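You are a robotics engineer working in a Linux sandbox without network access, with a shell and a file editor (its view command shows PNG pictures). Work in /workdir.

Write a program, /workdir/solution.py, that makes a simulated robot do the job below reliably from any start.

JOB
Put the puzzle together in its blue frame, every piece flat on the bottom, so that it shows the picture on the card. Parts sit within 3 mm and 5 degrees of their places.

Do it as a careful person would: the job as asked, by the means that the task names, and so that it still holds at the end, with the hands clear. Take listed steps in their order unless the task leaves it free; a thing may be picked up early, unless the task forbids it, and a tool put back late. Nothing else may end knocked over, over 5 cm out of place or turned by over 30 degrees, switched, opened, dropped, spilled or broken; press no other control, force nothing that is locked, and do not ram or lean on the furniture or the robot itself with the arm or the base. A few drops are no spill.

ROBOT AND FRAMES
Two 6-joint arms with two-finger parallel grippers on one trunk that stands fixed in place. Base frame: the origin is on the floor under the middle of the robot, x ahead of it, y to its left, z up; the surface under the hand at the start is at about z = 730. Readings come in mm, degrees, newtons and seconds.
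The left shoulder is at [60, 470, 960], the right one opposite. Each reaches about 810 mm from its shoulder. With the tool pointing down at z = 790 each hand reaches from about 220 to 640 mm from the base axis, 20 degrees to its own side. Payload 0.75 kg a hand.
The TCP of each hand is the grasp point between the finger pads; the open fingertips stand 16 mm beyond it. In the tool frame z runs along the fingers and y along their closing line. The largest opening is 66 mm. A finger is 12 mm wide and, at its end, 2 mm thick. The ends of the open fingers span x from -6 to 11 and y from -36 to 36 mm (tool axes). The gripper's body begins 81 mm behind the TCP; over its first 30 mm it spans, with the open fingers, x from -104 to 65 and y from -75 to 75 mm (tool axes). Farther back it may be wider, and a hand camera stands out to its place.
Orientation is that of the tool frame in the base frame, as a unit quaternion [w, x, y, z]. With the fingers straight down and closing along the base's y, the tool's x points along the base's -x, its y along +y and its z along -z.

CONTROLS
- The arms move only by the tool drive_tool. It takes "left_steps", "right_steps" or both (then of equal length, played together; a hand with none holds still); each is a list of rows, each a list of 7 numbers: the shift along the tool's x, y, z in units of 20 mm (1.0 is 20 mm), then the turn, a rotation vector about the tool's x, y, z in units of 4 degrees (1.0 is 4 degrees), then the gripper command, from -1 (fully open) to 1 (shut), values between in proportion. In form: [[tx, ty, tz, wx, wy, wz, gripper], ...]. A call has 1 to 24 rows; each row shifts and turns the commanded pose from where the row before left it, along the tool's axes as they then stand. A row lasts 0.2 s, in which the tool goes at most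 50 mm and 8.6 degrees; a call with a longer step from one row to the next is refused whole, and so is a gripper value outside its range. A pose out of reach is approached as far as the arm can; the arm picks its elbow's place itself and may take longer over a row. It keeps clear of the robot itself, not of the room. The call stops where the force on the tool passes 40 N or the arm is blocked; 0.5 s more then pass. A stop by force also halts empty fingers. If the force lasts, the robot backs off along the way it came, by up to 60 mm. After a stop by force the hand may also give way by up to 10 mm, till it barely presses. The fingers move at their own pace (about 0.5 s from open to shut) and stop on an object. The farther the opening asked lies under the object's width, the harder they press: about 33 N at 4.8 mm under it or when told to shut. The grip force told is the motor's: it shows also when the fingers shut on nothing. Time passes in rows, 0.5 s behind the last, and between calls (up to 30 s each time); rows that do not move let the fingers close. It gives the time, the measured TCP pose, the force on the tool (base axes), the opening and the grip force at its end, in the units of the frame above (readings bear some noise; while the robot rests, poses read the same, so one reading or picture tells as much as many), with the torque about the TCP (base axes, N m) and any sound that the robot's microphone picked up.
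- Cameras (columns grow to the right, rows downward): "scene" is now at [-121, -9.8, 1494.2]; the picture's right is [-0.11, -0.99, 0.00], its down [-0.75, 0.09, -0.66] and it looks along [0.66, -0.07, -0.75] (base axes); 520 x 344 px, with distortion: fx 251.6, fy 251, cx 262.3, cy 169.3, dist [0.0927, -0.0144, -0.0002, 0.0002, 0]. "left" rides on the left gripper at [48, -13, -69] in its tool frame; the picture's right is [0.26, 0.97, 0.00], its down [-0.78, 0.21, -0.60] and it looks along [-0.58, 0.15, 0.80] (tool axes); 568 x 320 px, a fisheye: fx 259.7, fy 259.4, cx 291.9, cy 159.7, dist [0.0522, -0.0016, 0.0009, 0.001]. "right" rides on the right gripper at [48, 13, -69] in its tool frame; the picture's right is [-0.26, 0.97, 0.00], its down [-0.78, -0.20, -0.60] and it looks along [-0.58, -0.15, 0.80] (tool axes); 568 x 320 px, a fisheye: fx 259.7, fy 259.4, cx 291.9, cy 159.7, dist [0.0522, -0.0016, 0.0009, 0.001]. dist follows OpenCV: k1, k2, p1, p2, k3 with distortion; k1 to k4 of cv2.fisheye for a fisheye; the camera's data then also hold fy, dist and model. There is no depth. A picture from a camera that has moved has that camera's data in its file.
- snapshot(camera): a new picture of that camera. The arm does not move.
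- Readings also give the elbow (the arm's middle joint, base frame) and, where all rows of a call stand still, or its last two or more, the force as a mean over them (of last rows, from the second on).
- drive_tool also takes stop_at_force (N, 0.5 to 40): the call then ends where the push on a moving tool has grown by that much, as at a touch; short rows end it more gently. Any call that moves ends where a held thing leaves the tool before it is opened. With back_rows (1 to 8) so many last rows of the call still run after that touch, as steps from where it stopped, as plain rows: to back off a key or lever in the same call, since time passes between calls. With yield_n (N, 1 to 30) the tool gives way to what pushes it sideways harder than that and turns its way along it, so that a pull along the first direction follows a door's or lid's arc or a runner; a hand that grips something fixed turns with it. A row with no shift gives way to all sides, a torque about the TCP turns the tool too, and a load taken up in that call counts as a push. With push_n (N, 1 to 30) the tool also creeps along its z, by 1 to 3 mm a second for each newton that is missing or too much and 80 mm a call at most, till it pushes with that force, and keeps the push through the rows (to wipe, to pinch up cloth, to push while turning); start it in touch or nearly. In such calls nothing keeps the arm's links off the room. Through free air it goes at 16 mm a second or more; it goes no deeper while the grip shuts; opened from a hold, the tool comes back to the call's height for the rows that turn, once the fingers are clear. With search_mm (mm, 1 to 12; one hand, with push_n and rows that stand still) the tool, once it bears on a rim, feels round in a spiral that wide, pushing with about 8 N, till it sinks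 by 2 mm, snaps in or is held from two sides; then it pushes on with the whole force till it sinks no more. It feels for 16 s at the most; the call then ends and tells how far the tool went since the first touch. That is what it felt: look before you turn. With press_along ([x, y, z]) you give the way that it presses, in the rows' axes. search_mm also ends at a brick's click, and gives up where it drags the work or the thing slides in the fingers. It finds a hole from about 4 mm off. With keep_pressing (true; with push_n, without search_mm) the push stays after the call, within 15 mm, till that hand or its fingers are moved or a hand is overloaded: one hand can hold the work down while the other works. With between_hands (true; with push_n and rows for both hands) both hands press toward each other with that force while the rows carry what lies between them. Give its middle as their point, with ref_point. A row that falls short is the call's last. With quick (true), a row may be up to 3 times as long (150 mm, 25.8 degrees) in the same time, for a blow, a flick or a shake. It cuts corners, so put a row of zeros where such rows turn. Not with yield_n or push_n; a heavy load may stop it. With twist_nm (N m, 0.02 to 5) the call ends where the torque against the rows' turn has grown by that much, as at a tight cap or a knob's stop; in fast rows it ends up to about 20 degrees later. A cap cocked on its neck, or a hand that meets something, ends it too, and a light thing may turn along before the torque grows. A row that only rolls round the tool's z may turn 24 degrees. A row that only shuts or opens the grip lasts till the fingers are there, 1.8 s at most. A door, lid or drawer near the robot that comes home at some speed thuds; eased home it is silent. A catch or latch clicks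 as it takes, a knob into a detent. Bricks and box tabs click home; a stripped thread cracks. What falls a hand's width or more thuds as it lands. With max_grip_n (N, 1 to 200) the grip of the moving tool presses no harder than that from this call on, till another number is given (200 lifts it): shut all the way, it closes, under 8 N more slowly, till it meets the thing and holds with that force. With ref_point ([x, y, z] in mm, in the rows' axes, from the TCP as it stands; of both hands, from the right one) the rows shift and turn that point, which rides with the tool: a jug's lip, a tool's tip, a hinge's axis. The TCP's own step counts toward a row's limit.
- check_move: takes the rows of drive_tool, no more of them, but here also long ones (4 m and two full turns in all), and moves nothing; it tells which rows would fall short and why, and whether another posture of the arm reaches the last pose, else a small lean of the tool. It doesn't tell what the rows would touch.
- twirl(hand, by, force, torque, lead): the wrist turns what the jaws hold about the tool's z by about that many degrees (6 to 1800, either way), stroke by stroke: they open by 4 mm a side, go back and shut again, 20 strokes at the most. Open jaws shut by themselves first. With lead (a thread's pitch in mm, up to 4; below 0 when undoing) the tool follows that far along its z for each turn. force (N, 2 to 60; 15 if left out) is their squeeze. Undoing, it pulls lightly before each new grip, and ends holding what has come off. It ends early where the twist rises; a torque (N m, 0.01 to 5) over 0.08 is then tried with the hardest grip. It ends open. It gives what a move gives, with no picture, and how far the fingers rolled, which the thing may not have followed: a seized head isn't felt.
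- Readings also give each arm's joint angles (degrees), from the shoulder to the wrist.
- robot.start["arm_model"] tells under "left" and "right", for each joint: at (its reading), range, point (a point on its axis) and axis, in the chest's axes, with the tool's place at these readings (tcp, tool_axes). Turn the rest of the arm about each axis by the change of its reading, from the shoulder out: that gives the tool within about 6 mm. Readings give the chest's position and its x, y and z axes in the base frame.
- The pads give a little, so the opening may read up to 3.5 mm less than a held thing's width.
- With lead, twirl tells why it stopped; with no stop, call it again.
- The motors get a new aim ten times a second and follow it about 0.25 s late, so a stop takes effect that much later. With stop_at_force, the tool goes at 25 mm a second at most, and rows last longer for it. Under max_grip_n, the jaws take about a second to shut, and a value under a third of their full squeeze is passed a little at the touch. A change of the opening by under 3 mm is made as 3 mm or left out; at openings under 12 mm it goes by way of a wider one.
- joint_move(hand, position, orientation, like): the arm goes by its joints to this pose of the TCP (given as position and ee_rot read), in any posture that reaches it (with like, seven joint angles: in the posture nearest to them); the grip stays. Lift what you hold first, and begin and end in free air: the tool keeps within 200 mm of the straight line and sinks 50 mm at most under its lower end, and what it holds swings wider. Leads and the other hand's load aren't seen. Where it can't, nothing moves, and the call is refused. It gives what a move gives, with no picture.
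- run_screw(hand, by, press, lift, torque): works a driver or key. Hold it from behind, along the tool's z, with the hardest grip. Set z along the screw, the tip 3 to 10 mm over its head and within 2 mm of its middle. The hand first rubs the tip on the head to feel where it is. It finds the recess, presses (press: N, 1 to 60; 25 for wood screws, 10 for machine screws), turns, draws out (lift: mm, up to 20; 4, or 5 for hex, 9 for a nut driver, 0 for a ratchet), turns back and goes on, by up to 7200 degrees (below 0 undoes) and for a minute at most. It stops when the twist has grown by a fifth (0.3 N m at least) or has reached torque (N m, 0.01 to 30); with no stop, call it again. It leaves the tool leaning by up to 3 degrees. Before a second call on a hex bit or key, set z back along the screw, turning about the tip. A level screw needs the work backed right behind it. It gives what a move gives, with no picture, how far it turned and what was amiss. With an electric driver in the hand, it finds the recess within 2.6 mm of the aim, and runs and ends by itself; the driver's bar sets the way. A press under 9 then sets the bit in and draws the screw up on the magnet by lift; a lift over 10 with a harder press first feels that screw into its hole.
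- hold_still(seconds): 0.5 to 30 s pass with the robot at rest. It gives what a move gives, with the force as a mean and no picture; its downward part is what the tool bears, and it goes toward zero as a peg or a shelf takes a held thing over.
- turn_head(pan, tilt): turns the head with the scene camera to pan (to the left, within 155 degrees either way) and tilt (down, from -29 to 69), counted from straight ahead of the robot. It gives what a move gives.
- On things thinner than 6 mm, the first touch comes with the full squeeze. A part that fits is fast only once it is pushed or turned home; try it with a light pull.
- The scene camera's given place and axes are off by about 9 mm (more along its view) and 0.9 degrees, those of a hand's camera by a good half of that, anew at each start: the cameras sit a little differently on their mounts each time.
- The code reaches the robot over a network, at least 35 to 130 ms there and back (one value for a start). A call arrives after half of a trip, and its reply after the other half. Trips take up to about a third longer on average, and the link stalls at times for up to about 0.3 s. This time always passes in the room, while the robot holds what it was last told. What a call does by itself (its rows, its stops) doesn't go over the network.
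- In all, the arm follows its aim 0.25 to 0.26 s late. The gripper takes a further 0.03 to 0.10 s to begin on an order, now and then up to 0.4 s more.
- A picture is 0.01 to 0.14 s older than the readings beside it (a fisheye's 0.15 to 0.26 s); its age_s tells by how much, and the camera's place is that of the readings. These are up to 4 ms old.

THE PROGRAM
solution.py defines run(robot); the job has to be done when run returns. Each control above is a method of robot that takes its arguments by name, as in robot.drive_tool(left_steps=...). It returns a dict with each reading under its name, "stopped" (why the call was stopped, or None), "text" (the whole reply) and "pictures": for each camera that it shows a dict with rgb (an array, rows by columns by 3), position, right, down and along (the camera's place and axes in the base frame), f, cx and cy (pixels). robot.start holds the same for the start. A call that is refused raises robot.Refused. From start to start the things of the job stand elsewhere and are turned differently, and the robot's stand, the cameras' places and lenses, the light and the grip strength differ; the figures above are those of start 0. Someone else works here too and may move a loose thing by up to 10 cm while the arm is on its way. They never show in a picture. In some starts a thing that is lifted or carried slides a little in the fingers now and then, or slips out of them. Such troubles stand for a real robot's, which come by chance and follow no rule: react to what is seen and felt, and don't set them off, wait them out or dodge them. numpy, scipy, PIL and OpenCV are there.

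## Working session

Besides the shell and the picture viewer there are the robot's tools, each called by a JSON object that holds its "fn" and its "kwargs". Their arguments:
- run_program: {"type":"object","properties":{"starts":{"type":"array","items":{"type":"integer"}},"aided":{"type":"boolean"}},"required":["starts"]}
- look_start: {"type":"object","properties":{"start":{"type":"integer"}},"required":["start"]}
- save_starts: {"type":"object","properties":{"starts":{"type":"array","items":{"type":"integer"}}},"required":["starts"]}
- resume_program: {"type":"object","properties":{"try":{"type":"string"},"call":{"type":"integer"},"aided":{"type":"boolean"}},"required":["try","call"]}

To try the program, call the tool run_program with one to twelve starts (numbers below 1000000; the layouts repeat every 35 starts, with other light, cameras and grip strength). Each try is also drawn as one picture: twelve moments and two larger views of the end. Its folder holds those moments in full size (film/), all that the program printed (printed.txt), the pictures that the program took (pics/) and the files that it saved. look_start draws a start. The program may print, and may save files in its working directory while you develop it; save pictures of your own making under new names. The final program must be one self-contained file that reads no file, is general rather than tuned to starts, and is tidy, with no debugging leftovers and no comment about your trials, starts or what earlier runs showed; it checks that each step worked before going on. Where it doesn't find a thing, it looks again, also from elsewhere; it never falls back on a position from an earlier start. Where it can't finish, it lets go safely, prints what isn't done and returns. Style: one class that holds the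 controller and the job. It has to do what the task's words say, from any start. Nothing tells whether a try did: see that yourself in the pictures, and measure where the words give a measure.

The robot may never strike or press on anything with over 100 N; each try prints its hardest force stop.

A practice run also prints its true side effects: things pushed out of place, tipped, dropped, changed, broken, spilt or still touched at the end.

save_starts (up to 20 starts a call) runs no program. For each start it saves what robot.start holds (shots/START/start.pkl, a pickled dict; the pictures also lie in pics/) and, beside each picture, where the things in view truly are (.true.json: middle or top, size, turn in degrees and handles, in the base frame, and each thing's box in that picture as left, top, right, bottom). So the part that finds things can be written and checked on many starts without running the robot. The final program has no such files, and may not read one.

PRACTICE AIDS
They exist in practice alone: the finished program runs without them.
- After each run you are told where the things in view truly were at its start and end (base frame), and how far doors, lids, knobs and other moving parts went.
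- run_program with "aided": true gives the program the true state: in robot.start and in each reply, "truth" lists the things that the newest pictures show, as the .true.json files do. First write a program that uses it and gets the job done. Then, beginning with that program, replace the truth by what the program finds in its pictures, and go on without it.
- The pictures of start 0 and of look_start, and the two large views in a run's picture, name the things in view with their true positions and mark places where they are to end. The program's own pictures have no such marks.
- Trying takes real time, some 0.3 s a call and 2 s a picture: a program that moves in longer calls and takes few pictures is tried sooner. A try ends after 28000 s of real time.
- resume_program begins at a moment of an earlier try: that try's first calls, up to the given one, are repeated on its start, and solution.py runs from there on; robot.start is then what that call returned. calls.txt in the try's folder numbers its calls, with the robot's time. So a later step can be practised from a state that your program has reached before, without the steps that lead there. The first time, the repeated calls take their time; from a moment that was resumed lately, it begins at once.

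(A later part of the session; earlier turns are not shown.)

{"fn": "run_program", "kwargs": {"starts": [48010,31009,80000,81024,82026,85015,86031,87012,88028,89009,90025,91006]}}

```text
start 48010: the program ran to its end; ended at 655 s after 550 calls; force stops 0; side effects: none; picture: runs/033_start48010/film.png
truly, at the start (base frame, mm): puzzle piece middle [282.0, 86.0, 747.0], turned 6.0 degrees; puzzle piece middle [275.0, -30.0, 747.0], turned 104.0 degrees; puzzle piece middle [533.0, -313.0, 747.0], turned -2.0 degrees; puzzle piece middle [404.0, 109.0, 747.0], turned 173.0 degrees; puzzle piece middle [501.0, -599.0, 746.0], turned 164.0 degrees; puzzle piece middle [273.0, -509.0, 747.0], turned 155.0 degrees; puzzle piece middle [393.0, 0.0, 747.0], turned 79.0 degrees; puzzle piece middle [350.0, -616.0, 744.0], turned -10.0 degrees; puzzle piece middle [481.0, 73.0, 747.0], turned -81.0 degrees; puzzle piece middle [558.0, 69.0, 745.0], turned -179.0 degrees; puzzle piece middle [534.0, -181.0, 747.0], turned 180.0 degrees; puzzle piece middle [489.0, -410.0, 747.0], turned 167.0 degrees; puzzle frame middle [380.0, -225.0, 745.0], turned -90.0 degrees; cream project board middle [380.0, -225.0, 737.0], turned -90.0 degrees
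truly, at the end (base frame, mm): puzzle piece middle [330.0, -154.0, 752.0], turned -90.0 degrees; puzzle piece middle [381.0, -148.0, 752.0], turned -90.0 degrees; puzzle piece middle [431.0, -155.0, 752.0], turned -90.0 degrees; puzzle piece middle [337.0, -198.0, 752.0], turned -90.0 degrees; puzzle piece middle [381.0, -198.0, 752.0], turned -90.0 degrees; puzzle piece middle [425.0, -199.0, 752.0], turned -90.0 degrees; puzzle piece middle [330.0, -249.0, 752.0], turned -90.0 degrees; puzzle piece middle [381.0, -249.0, 752.0], turned -90.0 degrees; puzzle piece middle [432.0, -250.0, 752.0], turned -90.0 degrees; puzzle piece middle [336.0, -298.0, 752.0], turned -90.0 degrees; puzzle piece middle [381.0, -292.0, 752.0], turned -91.0 degrees; puzzle piece middle [425.0, -299.0, 752.0], turned -90.0 degrees; puzzle frame middle [380.0, -225.0, 745.0], turned -90.0 degrees; cream project board middle [380.0, -225.0, 737.0], turned -90.0 degrees
The puzzle is complete.

start 31009: the program ran to its end; ended at 658 s after 555 calls; force stops 0; side effects: none; picture: runs/033_start31009/film.png
truly, at the start (base frame, mm): puzzle piece middle [332.0, 86.0, 747.0], turned 6.0 degrees; puzzle piece middle [325.0, -30.0, 747.0], turned 104.0 degrees; puzzle piece middle [447.0, -491.0, 747.0], turned -73.0 degrees; puzzle piece middle [429.0, 48.0, 747.0], turned -42.0 degrees; puzzle piece middle [534.0, -567.0, 747.0], turned -123.0 degrees; puzzle piece middle [318.0, -549.0, 747.0], turned 172.0 degrees; puzzle piece middle [389.0, 182.0, 738.0], turned 19.0 degrees; puzzle piece middle [419.0, -585.0, 747.0], turned 21.0 degrees; puzzle piece middle [529.0, -27.0, 747.0], turned -90.0 degrees; puzzle piece middle [613.0, 83.0, 744.0],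 turned -80.0 degrees; puzzle piece middle [557.0, -455.0, 747.0], turned -142.0 degrees; puzzle piece middle [332.0, -421.0, 747.0], turned 79.0 degrees; puzzle frame middle [430.0, -225.0, 745.0], turned -90.0 degrees; cream project board middle [430.0, -225.0, 737.0], turned -90.0 degrees
truly, at the end (base frame, mm): puzzle piece middle [381.0, -154.0, 752.0], turned -90.0 degrees; puzzle piece middle [431.0, -148.0, 752.0], turned -90.0 degrees; puzzle piece middle [482.0, -155.0, 752.0], turned -90.0 degrees; puzzle piece middle [387.0, -198.0, 752.0], turned -90.0 degrees; puzzle piece middle [431.0, -198.0, 752.0], turned -90.0 degrees; puzzle piece middle [475.0, -198.0, 752.0], turned -90.0 degrees; puzzle piece middle [380.0, -248.0, 752.0], turned -91.0 degrees; puzzle piece middle [430.0, -249.0, 752.0], turned -90.0 degrees; puzzle piece middle [482.0, -249.0, 752.0], turned -90.0 degrees; puzzle piece middle [386.0, -298.0, 752.0], turned -91.0 degrees; puzzle piece middle [430.0, -292.0, 752.0], turned -90.0 degrees; puzzle piece middle [474.0, -299.0, 752.0], turned -91.0 degrees; puzzle frame middle [430.0, -225.0, 745.0], turned -90.0 degrees; cream project board middle [430.0, -225.0, 737.0], turned -90.0 degrees
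The puzzle is complete.

start 80000: the program ran to its end; ended at 633 s after 519 calls; force stops 0; side effects: none; picture: runs/033_start80000/film.png
truly, at the start (base frame, mm): puzzle piece middle [282.0, 86.0, 747.0], turned 6.0 degrees; puzzle piece middle [275.0, -30.0, 747.0], turned 104.0 degrees; puzzle piece middle [533.0, -313.0, 747.0], turned -2.0 degrees; puzzle piece middle [404.0, 109.0, 747.0], turned 173.0 degrees; puzzle piece middle [501.0, -599.0, 746.0], turned 164.0 degrees; puzzle piece middle [273.0, -509.0, 747.0], turned 155.0 degrees; puzzle piece middle [393.0, 0.0, 747.0], turned 79.0 degrees; puzzle piece middle [350.0, -616.0, 744.0], turned -10.0 degrees; puzzle piece middle [481.0, 73.0, 747.0], turned -81.0 degrees; puzzle piece middle [558.0, 69.0, 745.0], turned -179.0 degrees; puzzle piece middle [534.0, -181.0, 747.0], turned 180.0 degrees; puzzle piece middle [489.0, -410.0, 747.0], turned 167.0 degrees; puzzle frame middle [380.0, -225.0, 745.0], turned -90.0 degrees; cream project board middle [380.0, -225.0, 737.0], turned -90.0 degrees; harbour picture card middle [709.0, -225.0, 841.0], turned -77.0 degrees
truly, at the end (base frame, mm): puzzle piece middle [330.0, -155.0, 752.0], turned -90.0 degrees; puzzle piece middle [380.0, -148.0, 752.0], turned -90.0 degrees; puzzle piece middle [431.0, -155.0, 752.0], turned -90.0 degrees; puzzle piece middle [337.0, -198.0, 752.0], turned -90.0 degrees; puzzle piece middle [380.0, -199.0, 752.0], turned -90.0 degrees; puzzle piece middle [425.0, -199.0, 752.0], turned -90.0 degrees; puzzle piece middle [330.0, -249.0, 752.0], turned -90.0 degrees; puzzle piece middle [380.0, -249.0, 752.0], turned -90.0 degrees; puzzle piece middle [431.0, -250.0, 752.0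], turned -90.0 degrees; puzzle piece middle [336.0, -299.0, 752.0], turned -90.0 degrees; puzzle piece middle [380.0, -292.0, 752.0], turned -91.0 degrees; puzzle piece middle [424.0, -300.0, 752.0], turned -91.0 degrees; puzzle frame middle [380.0, -225.0, 745.0], turned -90.0 degrees; cream project board middle [380.0, -225.0, 737.0], turned -90.0 degrees
The puzzle is complete.

start 81024: the program ran to its end; ended at 692 s after 586 calls; force stops 0; side effects: none; picture: runs/033_start81024/film.png
truly, at the start (base frame, mm): puzzle piece middle [332.0, 86.0, 747.0], turned 6.0 degrees; puzzle piece middle [325.0, -30.0, 747.0], turned 104.0 degrees; puzzle piece middle [447.0, -491.0, 747.0], turned -73.0 degrees; puzzle piece middle [429.0, 48.0, 747.0], turned -42.0 degrees; puzzle piece middle [534.0, -567.0, 747.0], turned -123.0 degrees; puzzle piece middle [318.0, -549.0, 747.0], turned 172.0 degrees; puzzle piece middle [389.0, 182.0, 738.0], turned 19.0 degrees; puzzle piece middle [419.0, -585.0, 747.0], turned 21.0 degrees; puzzle piece middle [529.0, -27.0, 747.0], turned -90.0 degrees; puzzle piece middle [613.0, 83.0, 744.0], turned -80.0 degrees; puzzle piece middle [557.0, -455.0, 747.0], turned -142.0 degrees; puzzle piece middle [332.0, -421.0, 747.0], turned 79.0 degrees; puzzle frame middle [430.0, -225.0, 745.0], turned -90.0 degrees; cream project board middle [430.0, -225.0, 737.0], turned -90.0 degrees
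truly, at the end (base frame, mm): puzzle piece middle [380.0, -155.0, 752.0], turned -90.0 degrees; puzzle piece middle [430.0, -148.0, 752.0], turned -91.0 degrees; puzzle piece middle [481.0, -155.0, 752.0], turned -89.0 degrees; puzzle piece middle [387.0, -199.0, 752.0], turned -90.0 degrees; puzzle piece middle [431.0, -199.0, 752.0], turned -89.0 degrees; puzzle piece middle [475.0, -199.0, 752.0], turned -90.0 degrees; puzzle piece middle [380.0, -250.0, 752.0], turned -90.0 degrees; puzzle piece middle [432.0, -250.0, 752.0], turned -90.0 degrees; puzzle piece middle [482.0, -249.0, 752.0], turned -90.0 degrees; puzzle piece middle [387.0, -300.0, 752.0], turned -90.0 degrees; puzzle piece middle [432.0, -293.0, 752.0], turned -90.0 degrees; puzzle piece middle [476.0, -299.0, 752.0], turned -90.0 degrees; puzzle frame middle [431.0, -225.0, 745.0], turned -90.0 degrees; cream project board middle [430.0, -225.0, 737.0], turned -90.0 degrees
The puzzle is complete.

start 82026: the program ran to its end; ended at 689 s after 559 calls; force stops 0; side effects: none; picture: runs/033_start82026/film.png
truly, at the start (base frame, mm): puzzle piece middle [332.0, 136.0, 747.0], turned 6.0 degrees; puzzle piece middle [328.0, 40.0, 747.0], turned 68.0 degrees; puzzle piece middle [441.0, -405.0, 747.0], turned -2.0 degrees; puzzle piece middle [414.0, 185.0, 747.0], turned -153.0 degrees; puzzle piece middle [579.0, -603.0, 738.0], turned 60.0 degrees; puzzle piece middle [356.0, -582.0, 738.0], turned 124.0 degrees; puzzle piece middle [603.0, 182.0, 746.0], turned -13.0 degrees; puzzle piece middle [448.0, -573.0, 743.0], turned -7.0 degrees; puzzle piece middle [630.0, 90.0, 738.0], turned 102.0 degrees; puzzle piece middle [434.0, 64.0, 747.0], turned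 133.0 degrees; puzzle piece middle [540.0, -342.0, 747.0], turned -163.0 degrees; puzzle piece middle [336.0, -354.0, 747.0], turned 83.0 degrees; puzzle frame middle [430.0, -175.0, 745.0], turned -90.0 degrees; cream project board middle [430.0, -175.0, 737.0], turned -90.0 degrees
truly, at the end (base frame, mm): puzzle piece middle [380.0, -104.0, 752.0], turned -90.0 degrees; puzzle piece middle [431.0, -98.0, 752.0], turned -90.0 degrees; puzzle piece middle [482.0, -105.0, 752.0], turned -90.0 degrees; puzzle piece middle [387.0, -148.0, 752.0], turned -90.0 degrees; puzzle piece middle [431.0, -148.0, 752.0], turned -90.0 degrees; puzzle piece middle [475.0, -148.0, 752.0], turned -90.0 degrees; puzzle piece middle [380.0, -199.0, 752.0], turned -90.0 degrees; puzzle piece middle [431.0, -199.0, 752.0], turned -90.0 degrees; puzzle piece middle [482.0, -199.0, 752.0], turned -90.0 degrees; puzzle piece middle [387.0, -248.0, 752.0], turned -90.0 degrees; puzzle piece middle [431.0, -242.0, 752.0], turned -91.0 degrees; puzzle piece middle [475.0, -249.0, 752.0], turned -91.0 degrees
The puzzle is complete.

start 85015: the program ran to its end; ended at 726 s after 643 calls; force stops 0; side effects: none; picture: runs/033_start85015/film.png
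truly, at the start (base frame, mm): puzzle piece middle [315.0, 137.0, 747.0], turned -67.0 degrees; puzzle piece middle [325.0, -30.0, 747.0], turned 104.0 degrees; puzzle piece middle [458.0, -497.0, 747.0], turned -57.0 degrees; puzzle piece middle [556.0, -19.0, 747.0], turned 111.0 degrees; puzzle piece middle [569.0, -600.0, 746.0], turned -85.0 degrees; puzzle piece middle [327.0, -506.0, 747.0], turned -90.0 degrees; puzzle piece middle [629.0, 133.0, 743.0], turned -177.0 degrees; puzzle piece middle [414.0, -635.0, 738.0], turned -105.0 degrees; puzzle piece middle [499.0, 127.0, 747.0], turned 86.0 degrees; puzzle piece middle [416.0, 51.0, 747.0], turned -14.0 degrees; puzzle piece middle [605.0, -378.0, 746.0], turned -10.0 degrees; puzzle piece middle [340.0, -427.0, 747.0], turned -103.0 degrees; puzzle frame middle [430.0, -225.0, 745.0], turned -90.0 degrees; cream project board middle [430.0, -225.0, 737.0], turned -90.0 degrees
truly, at the end (base frame, mm): puzzle piece middle [381.0, -154.0, 752.0], turned -90.0 degrees; puzzle piece middle [431.0, -147.0, 752.0], turned -90.0 degrees; puzzle piece middle [482.0, -154.0, 752.0], turned -90.0 degrees; puzzle piece middle [387.0, -198.0, 752.0], turned -90.0 degrees; puzzle piece middle [431.0, -198.0, 752.0], turned -90.0 degrees; puzzle piece middle [475.0, -198.0, 752.0], turned -90.0 degrees; puzzle piece middle [380.0, -249.0, 752.0], turned -90.0 degrees; puzzle piece middle [431.0, -249.0, 752.0], turned -90.0 degrees; puzzle piece middle [482.0, -249.0, 752.0], turned -90.0 degrees; puzzle piece middle [387.0, -298.0, 752.0], turned -91.0 degrees; puzzle piece middle [431.0, -292.0, 752.0], turned -90.0 degrees; puzzle piece middle [475.0, -299.0, 752.0], turned -90.0 degrees; puzzle frame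 middle [431.0, -225.0, 745.0], turned -90.0 degrees; cream project board middle [430.0, -225.0, 737.0], turned -90.0 degrees
The puzzle is complete.

start 86031: the program ran to its end; ended at 645 s after 577 calls; force stops 0; side effects: none; picture: runs/033_start86031/film.png
truly, at the start (base frame, mm): puzzle piece middle [476.0, -12.0, 747.0], turned -20.0 degrees; puzzle piece middle [225.0, 70.0, 747.0], turned 104.0 degrees; puzzle piece middle [481.0, -268.0, 747.0], turned -6.0 degrees; puzzle piece middle [482.0, 95.0, 747.0], turned 102.0 degrees; puzzle piece middle [476.0, -466.0, 747.0], turned -97.0 degrees; puzzle piece middle [218.0, -477.0, 747.0], turned 85.0 degrees; puzzle piece middle [245.0, 208.0, 747.0], turned -35.0 degrees; puzzle piece middle [293.0, -577.0, 738.0], turned -74.0 degrees; puzzle piece middle [343.0, 162.0, 747.0], turned -123.0 degrees; puzzle piece middle [330.0, 63.0, 747.0], turned 179.0 degrees; puzzle piece middle [476.0, -168.0, 747.0], turned 24.0 degrees; puzzle piece middle [363.0, -329.0, 747.0], turned 63.0 degrees; puzzle frame middle [330.0, -125.0, 745.0], turned -90.0 degrees; cream project board middle [330.0, -125.0, 737.0], turned -90.0 degrees
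truly, at the end (base frame, mm): puzzle piece middle [279.0, -55.0, 752.0], turned -90.0 degrees; puzzle piece middle [330.0, -48.0, 752.0], turned -90.0 degrees; puzzle piece middle [380.0, -55.0, 752.0], turned -90.0 degrees; puzzle piece middle [286.0, -99.0, 752.0], turned -90.0 degrees; puzzle piece middle [329.0, -99.0, 752.0], turned -91.0 degrees; puzzle piece middle [373.0, -99.0, 752.0], turned -91.0 degrees; puzzle piece middle [278.0, -150.0, 752.0], turned -92.0 degrees; puzzle piece middle [329.0, -150.0, 752.0], turned -90.0 degrees; puzzle piece middle [380.0, -151.0, 752.0], turned -90.0 degrees; puzzle piece middle [284.0, -199.0, 752.0], turned -90.0 degrees; puzzle piece middle [328.0, -193.0, 752.0], turned -91.0 degrees; puzzle piece middle [373.0, -200.0, 752.0], turned -90.0 degrees
The puzzle is complete.

start 87012: the program ran to its end; ended at 661 s after 536 calls; force stops 0; side effects: none; picture: runs/033_start87012/film.png
truly, at the start (base frame, mm): puzzle piece middle [273.0, 158.0, 747.0], turned -80.0 degrees; puzzle piece middle [270.0, 46.0, 747.0], turned -176.0 degrees; puzzle piece middle [387.0, -369.0, 747.0], turned 7.0 degrees; puzzle piece middle [518.0, -4.0, 747.0], turned 56.0 degrees; puzzle piece middle [485.0, -453.0, 747.0], turned -96.0 degrees; puzzle piece middle [367.0, -481.0, 747.0], turned 56.0 degrees; puzzle piece middle [364.0, 103.0, 747.0], turned 61.0 degrees; puzzle piece middle [337.0, -580.0, 738.0], turned 89.0 degrees; puzzle piece middle [346.0, 282.0, 738.0], turned -119.0 degrees; puzzle piece middle [567.0, 147.0, 744.0], turned 46.0 degrees; puzzle piece middle [541.0, -312.0, 747.0], turned 173.0 degrees; puzzle piece middle [289.0, -338.0, 747.0], turned 0.0 degrees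; puzzle frame middle [380.0, -175.0, 745.0], turned -90.0 degrees; cream project board middle [380.0, -175.0, 737.0], turned -90.0 degrees; harbour picture card middle [713.0, -248.0, 841.0], turned -87.0 degrees
truly, at the end (base frame, mm): puzzle piece middle [330.0, -105.0, 752.0], turned -90.0 degrees; puzzle piece middle [380.0, -98.0, 752.0], turned -90.0 degrees; puzzle piece middle [431.0, -105.0, 752.0], turned -90.0 degrees; puzzle piece middle [337.0, -148.0, 752.0], turned -90.0 degrees; puzzle piece middle [380.0, -149.0, 752.0], turned -89.0 degrees; puzzle piece middle [425.0, -149.0, 752.0], turned -90.0 degrees; puzzle piece middle [330.0, -199.0, 752.0], turned -90.0 degrees; puzzle piece middle [381.0, -199.0, 752.0], turned -90.0 degrees; puzzle piece middle [431.0, -200.0, 752.0], turned -90.0 degrees; puzzle piece middle [336.0, -249.0, 752.0], turned -90.0 degrees; puzzle piece middle [380.0, -242.0, 752.0], turned -90.0 degrees; puzzle piece middle [424.0, -249.0, 752.0], turned -91.0 degrees
The puzzle is complete.

start 88028: the program ran to its end; ended at 621 s after 522 calls; force stops 0; side effects: none; picture: runs/033_start88028/film.png
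truly, at the start (base frame, mm): puzzle piece middle [304.0, 100.0, 747.0], turned -83.0 degrees; puzzle piece middle [592.0, -198.0, 747.0], turned -51.0 degrees; puzzle piece middle [455.0, -400.0, 747.0], turned 122.0 degrees; puzzle piece middle [419.0, 180.0, 738.0], turned 142.0 degrees; puzzle piece middle [448.0, -677.0, 738.0], turned -147.0 degrees; puzzle piece middle [337.0, -586.0, 747.0], turned 95.0 degrees; puzzle piece middle [618.0, 187.0, 738.0], turned 36.0 degrees; puzzle piece middle [587.0, -538.0, 747.0], turned 11.0 degrees; puzzle piece middle [527.0, -26.0, 747.0], turned 18.0 degrees; puzzle piece middle [396.0, -25.0, 747.0], turned -70.0 degrees; puzzle piece middle [535.0, -414.0, 747.0], turned -94.0 degrees; puzzle piece middle [352.0, -399.0, 747.0], turned -20.0 degrees; puzzle frame middle [430.0, -225.0, 745.0], turned -90.0 degrees; cream project board middle [430.0, -225.0, 737.0], turned -90.0 degrees
truly, at the end (base frame, mm): puzzle piece middle [380.0, -155.0, 752.0], turned -90.0 degrees; puzzle piece middle [430.0, -149.0, 752.0], turned -90.0 degrees; puzzle piece middle [481.0, -155.0, 752.0], turned -90.0 degrees; puzzle piece middle [386.0, -199.0, 752.0], turned -90.0 degrees; puzzle piece middle [430.0, -199.0, 752.0], turned -90.0 degrees; puzzle piece middle [474.0, -199.0, 752.0], turned -90.0 degrees; puzzle piece middle [380.0, -250.0, 752.0], turned -90.0 degrees; puzzle piece middle [430.0, -250.0, 752.0], turned -90.0 degrees; puzzle piece middle [481.0, -250.0, 752.0], turned -90.0 degrees; puzzle piece middle [386.0, -299.0, 752.0], turned -90.0 degrees; puzzle piece middle [430.0, -292.0, 752.0], turned -91.0 degrees; puzzle piece middle [474.0, -300.0, 752.0], turned -90.0 degrees; puzzle frame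 middle [430.0, -225.0, 745.0], turned -90.0 degrees; cream project board middle [430.0, -225.0, 737.0], turned -90.0 degrees
The puzzle is complete.

start 89009: the program ran to its end; ended at 621 s after 541 calls; force stops 0; side effects: none; picture: runs/033_start89009/film.png
truly, at the start (base frame, mm): puzzle piece middle [232.0, 36.0, 747.0], turned 6.0 degrees; puzzle piece middle [490.0, -178.0, 747.0], turned -36.0 degrees; puzzle piece middle [411.0, -491.0, 747.0], turned 118.0 degrees; puzzle piece middle [471.0, -76.0, 747.0], turned -31.0 degrees; puzzle piece middle [394.0, -626.0, 747.0], turned 142.0 degrees; puzzle piece middle [223.0, -647.0, 747.0], turned -148.0 degrees; puzzle piece middle [309.0, 174.0, 738.0], turned 29.0 degrees; puzzle piece middle [516.0, -612.0, 744.0], turned -92.0 degrees; puzzle piece middle [460.0, 34.0, 747.0], turned 37.0 degrees; puzzle piece middle [319.0, -30.0, 747.0], turned -61.0 degrees; puzzle piece middle [485.0, -376.0, 747.0], turned 8.0 degrees; puzzle piece middle [211.0, -541.0, 747.0], turned -27.0 degrees; puzzle frame middle [330.0, -275.0, 745.0], turned -90.0 degrees; cream project board middle [330.0, -275.0, 737.0], turned -90.0 degrees; harbour picture card middle [660.0, -257.0, 841.0], turned -99.0 degrees
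truly, at the end (base frame, mm): puzzle piece middle [280.0, -204.0, 752.0], turned -90.0 degrees; puzzle piece middle [330.0, -198.0, 752.0], turned -90.0 degrees; puzzle piece middle [381.0, -205.0, 752.0], turned -90.0 degrees; puzzle piece middle [286.0, -248.0, 752.0], turned -90.0 degrees; puzzle piece middle [330.0, -248.0, 752.0], turned -91.0 degrees; puzzle piece middle [374.0, -249.0, 752.0], turned -91.0 degrees; puzzle piece middle [279.0, -299.0, 752.0], turned -91.0 degrees; puzzle piece middle [329.0, -299.0, 752.0], turned -91.0 degrees; puzzle piece middle [380.0, -300.0, 752.0], turned -90.0 degrees; puzzle piece middle [285.0, -348.0, 752.0], turned -90.0 degrees; puzzle piece middle [329.0, -342.0, 752.0], turned -92.0 degrees; puzzle piece middle [373.0, -350.0, 752.0], turned -91.0 degrees; puzzle frame middle [329.0, -275.0, 745.0], turned -90.0 degrees; cream project board middle [330.0, -275.0, 737.0], turned -90.0 degrees; harbour picture card middle [660.0, -257.0, 841.0], turned -99.0 degrees
The puzzle is complete.

start 90025: the program ran to its end; ended at 731 s after 621 calls; force stops 0; side effects: none; picture: runs/033_start90025/film.png
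truly, at the start (base frame, mm): puzzle piece middle [382.0, 186.0, 747.0], turned 6.0 degrees; puzzle piece middle [375.0, 70.0, 747.0], turned 104.0 degrees; puzzle piece middle [476.0, -332.0, 747.0], turned 43.0 degrees; puzzle piece middle [603.0, 282.0, 738.0], turned -121.0 degrees; puzzle piece middle [634.0, -451.0, 747.0], turned -27.0 degrees; puzzle piece middle [392.0, -529.0, 738.0], turned -146.0 degrees; puzzle piece middle [448.0, 272.0, 743.0], turned 101.0 degrees; puzzle piece middle [494.0, -504.0, 745.0], turned -176.0 degrees; puzzle piece middle [566.0, 182.0, 747.0], turned 26.0 degrees; puzzle piece middle [539.0, 83.0, 747.0], turned -44.0 degrees; puzzle piece middle [630.0, -262.0, 747.0], turned -15.0 degrees; puzzle piece middle [382.0, -321.0, 747.0], turned 79.0 degrees; puzzle frame middle [480.0, -125.0, 745.0], turned -90.0 degrees; cream project board middle [480.0, -125.0, 737.0], turned -90.0 degrees
truly, at the end (base frame, mm): puzzle piece middle [430.0, -54.0, 752.0], turned -90.0 degrees; puzzle piece middle [481.0, -47.0, 752.0], turned -90.0 degrees; puzzle piece middle [532.0, -54.0, 752.0], turned -90.0 degrees; puzzle piece middle [437.0, -97.0, 752.0], turned -90.0 degrees; puzzle piece middle [481.0, -97.0, 752.0], turned -90.0 degrees; puzzle piece middle [525.0, -98.0, 752.0], turned -90.0 degrees; puzzle piece middle [430.0, -148.0, 752.0], turned -91.0 degrees; puzzle piece middle [480.0, -148.0, 752.0], turned -91.0 degrees; puzzle piece middle [532.0, -149.0, 752.0], turned -90.0 degrees; puzzle piece middle [436.0, -197.0, 752.0], turned -91.0 degrees; puzzle piece middle [480.0, -191.0, 752.0], turned -90.0 degrees; puzzle piece middle [524.0, -199.0, 752.0], turned -91.0 degrees
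truly, parts that move: stapler arm turns from 0 (shut) to 9 (open) degrees: -0 at the start, -0 to -0 on the way, -0 at the end; top white drawer unit drawer slides from 0 (shut) to 265 (open) mm: 0 at the start, 0 to 0 on the way, 0 at the end
The puzzle is complete.

start 91006: the program ran to its end; ended at 718 s after 588 calls; force stops 0; side effects: none; picture: runs/033_start91006/film.png
truly, at the start (base frame, mm): puzzle piece middle [282.0, 136.0, 747.0], turned 6.0 degrees; puzzle piece middle [275.0, 20.0, 747.0], turned 104.0 degrees; puzzle piece middle [404.0, -337.0, 747.0], turned 9.0 degrees; puzzle piece middle [419.0, 227.0, 738.0], turned 95.0 degrees; puzzle piece middle [519.0, -500.0, 747.0], turned 24.0 degrees; puzzle piece middle [321.0, -577.0, 738.0], turned -98.0 degrees; puzzle piece middle [391.0, 69.0, 747.0], turned -120.0 degrees; puzzle piece middle [413.0, -515.0, 747.0], turned -153.0 degrees; puzzle piece middle [531.0, 172.0, 747.0], turned 0.0 degrees; puzzle piece middle [492.0, -6.0, 747.0], turned -88.0 degrees; puzzle piece middle [496.0, -348.0, 747.0], turned 96.0 degrees; puzzle piece middle [290.0, -376.0, 747.0], turned 34.0 degrees; puzzle frame middle [380.0, -175.0, 745.0], turned -90.0 degrees; cream project board middle [380.0, -175.0, 737.0], turned -90.0 degrees
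truly, at the end (base frame, mm): puzzle piece middle [329.0, -105.0, 752.0], turned -90.0 degrees; puzzle piece middle [380.0, -98.0, 752.0], turned -90.0 degrees; puzzle piece middle [431.0, -105.0, 752.0], turned -90.0 degrees; puzzle piece middle [336.0, -149.0, 752.0], turned -90.0 degrees; puzzle piece middle [380.0, -148.0, 752.0], turned -90.0 degrees; puzzle piece middle [424.0, -148.0, 752.0], turned -90.0 degrees; puzzle piece middle [330.0, -199.0, 752.0], turned -90.0 degrees; puzzle piece middle [381.0, -199.0, 752.0], turned -90.0 degrees; puzzle piece middle [431.0, -199.0, 752.0], turned -90.0 degrees; puzzle piece middle [337.0, -249.0, 752.0], turned -90.0 degrees; puzzle piece middle [381.0, -242.0, 752.0], turned -90.0 degrees; puzzle piece middle [425.0, -249.0, 752.0], turned -90.0 degrees
The puzzle is complete.
```

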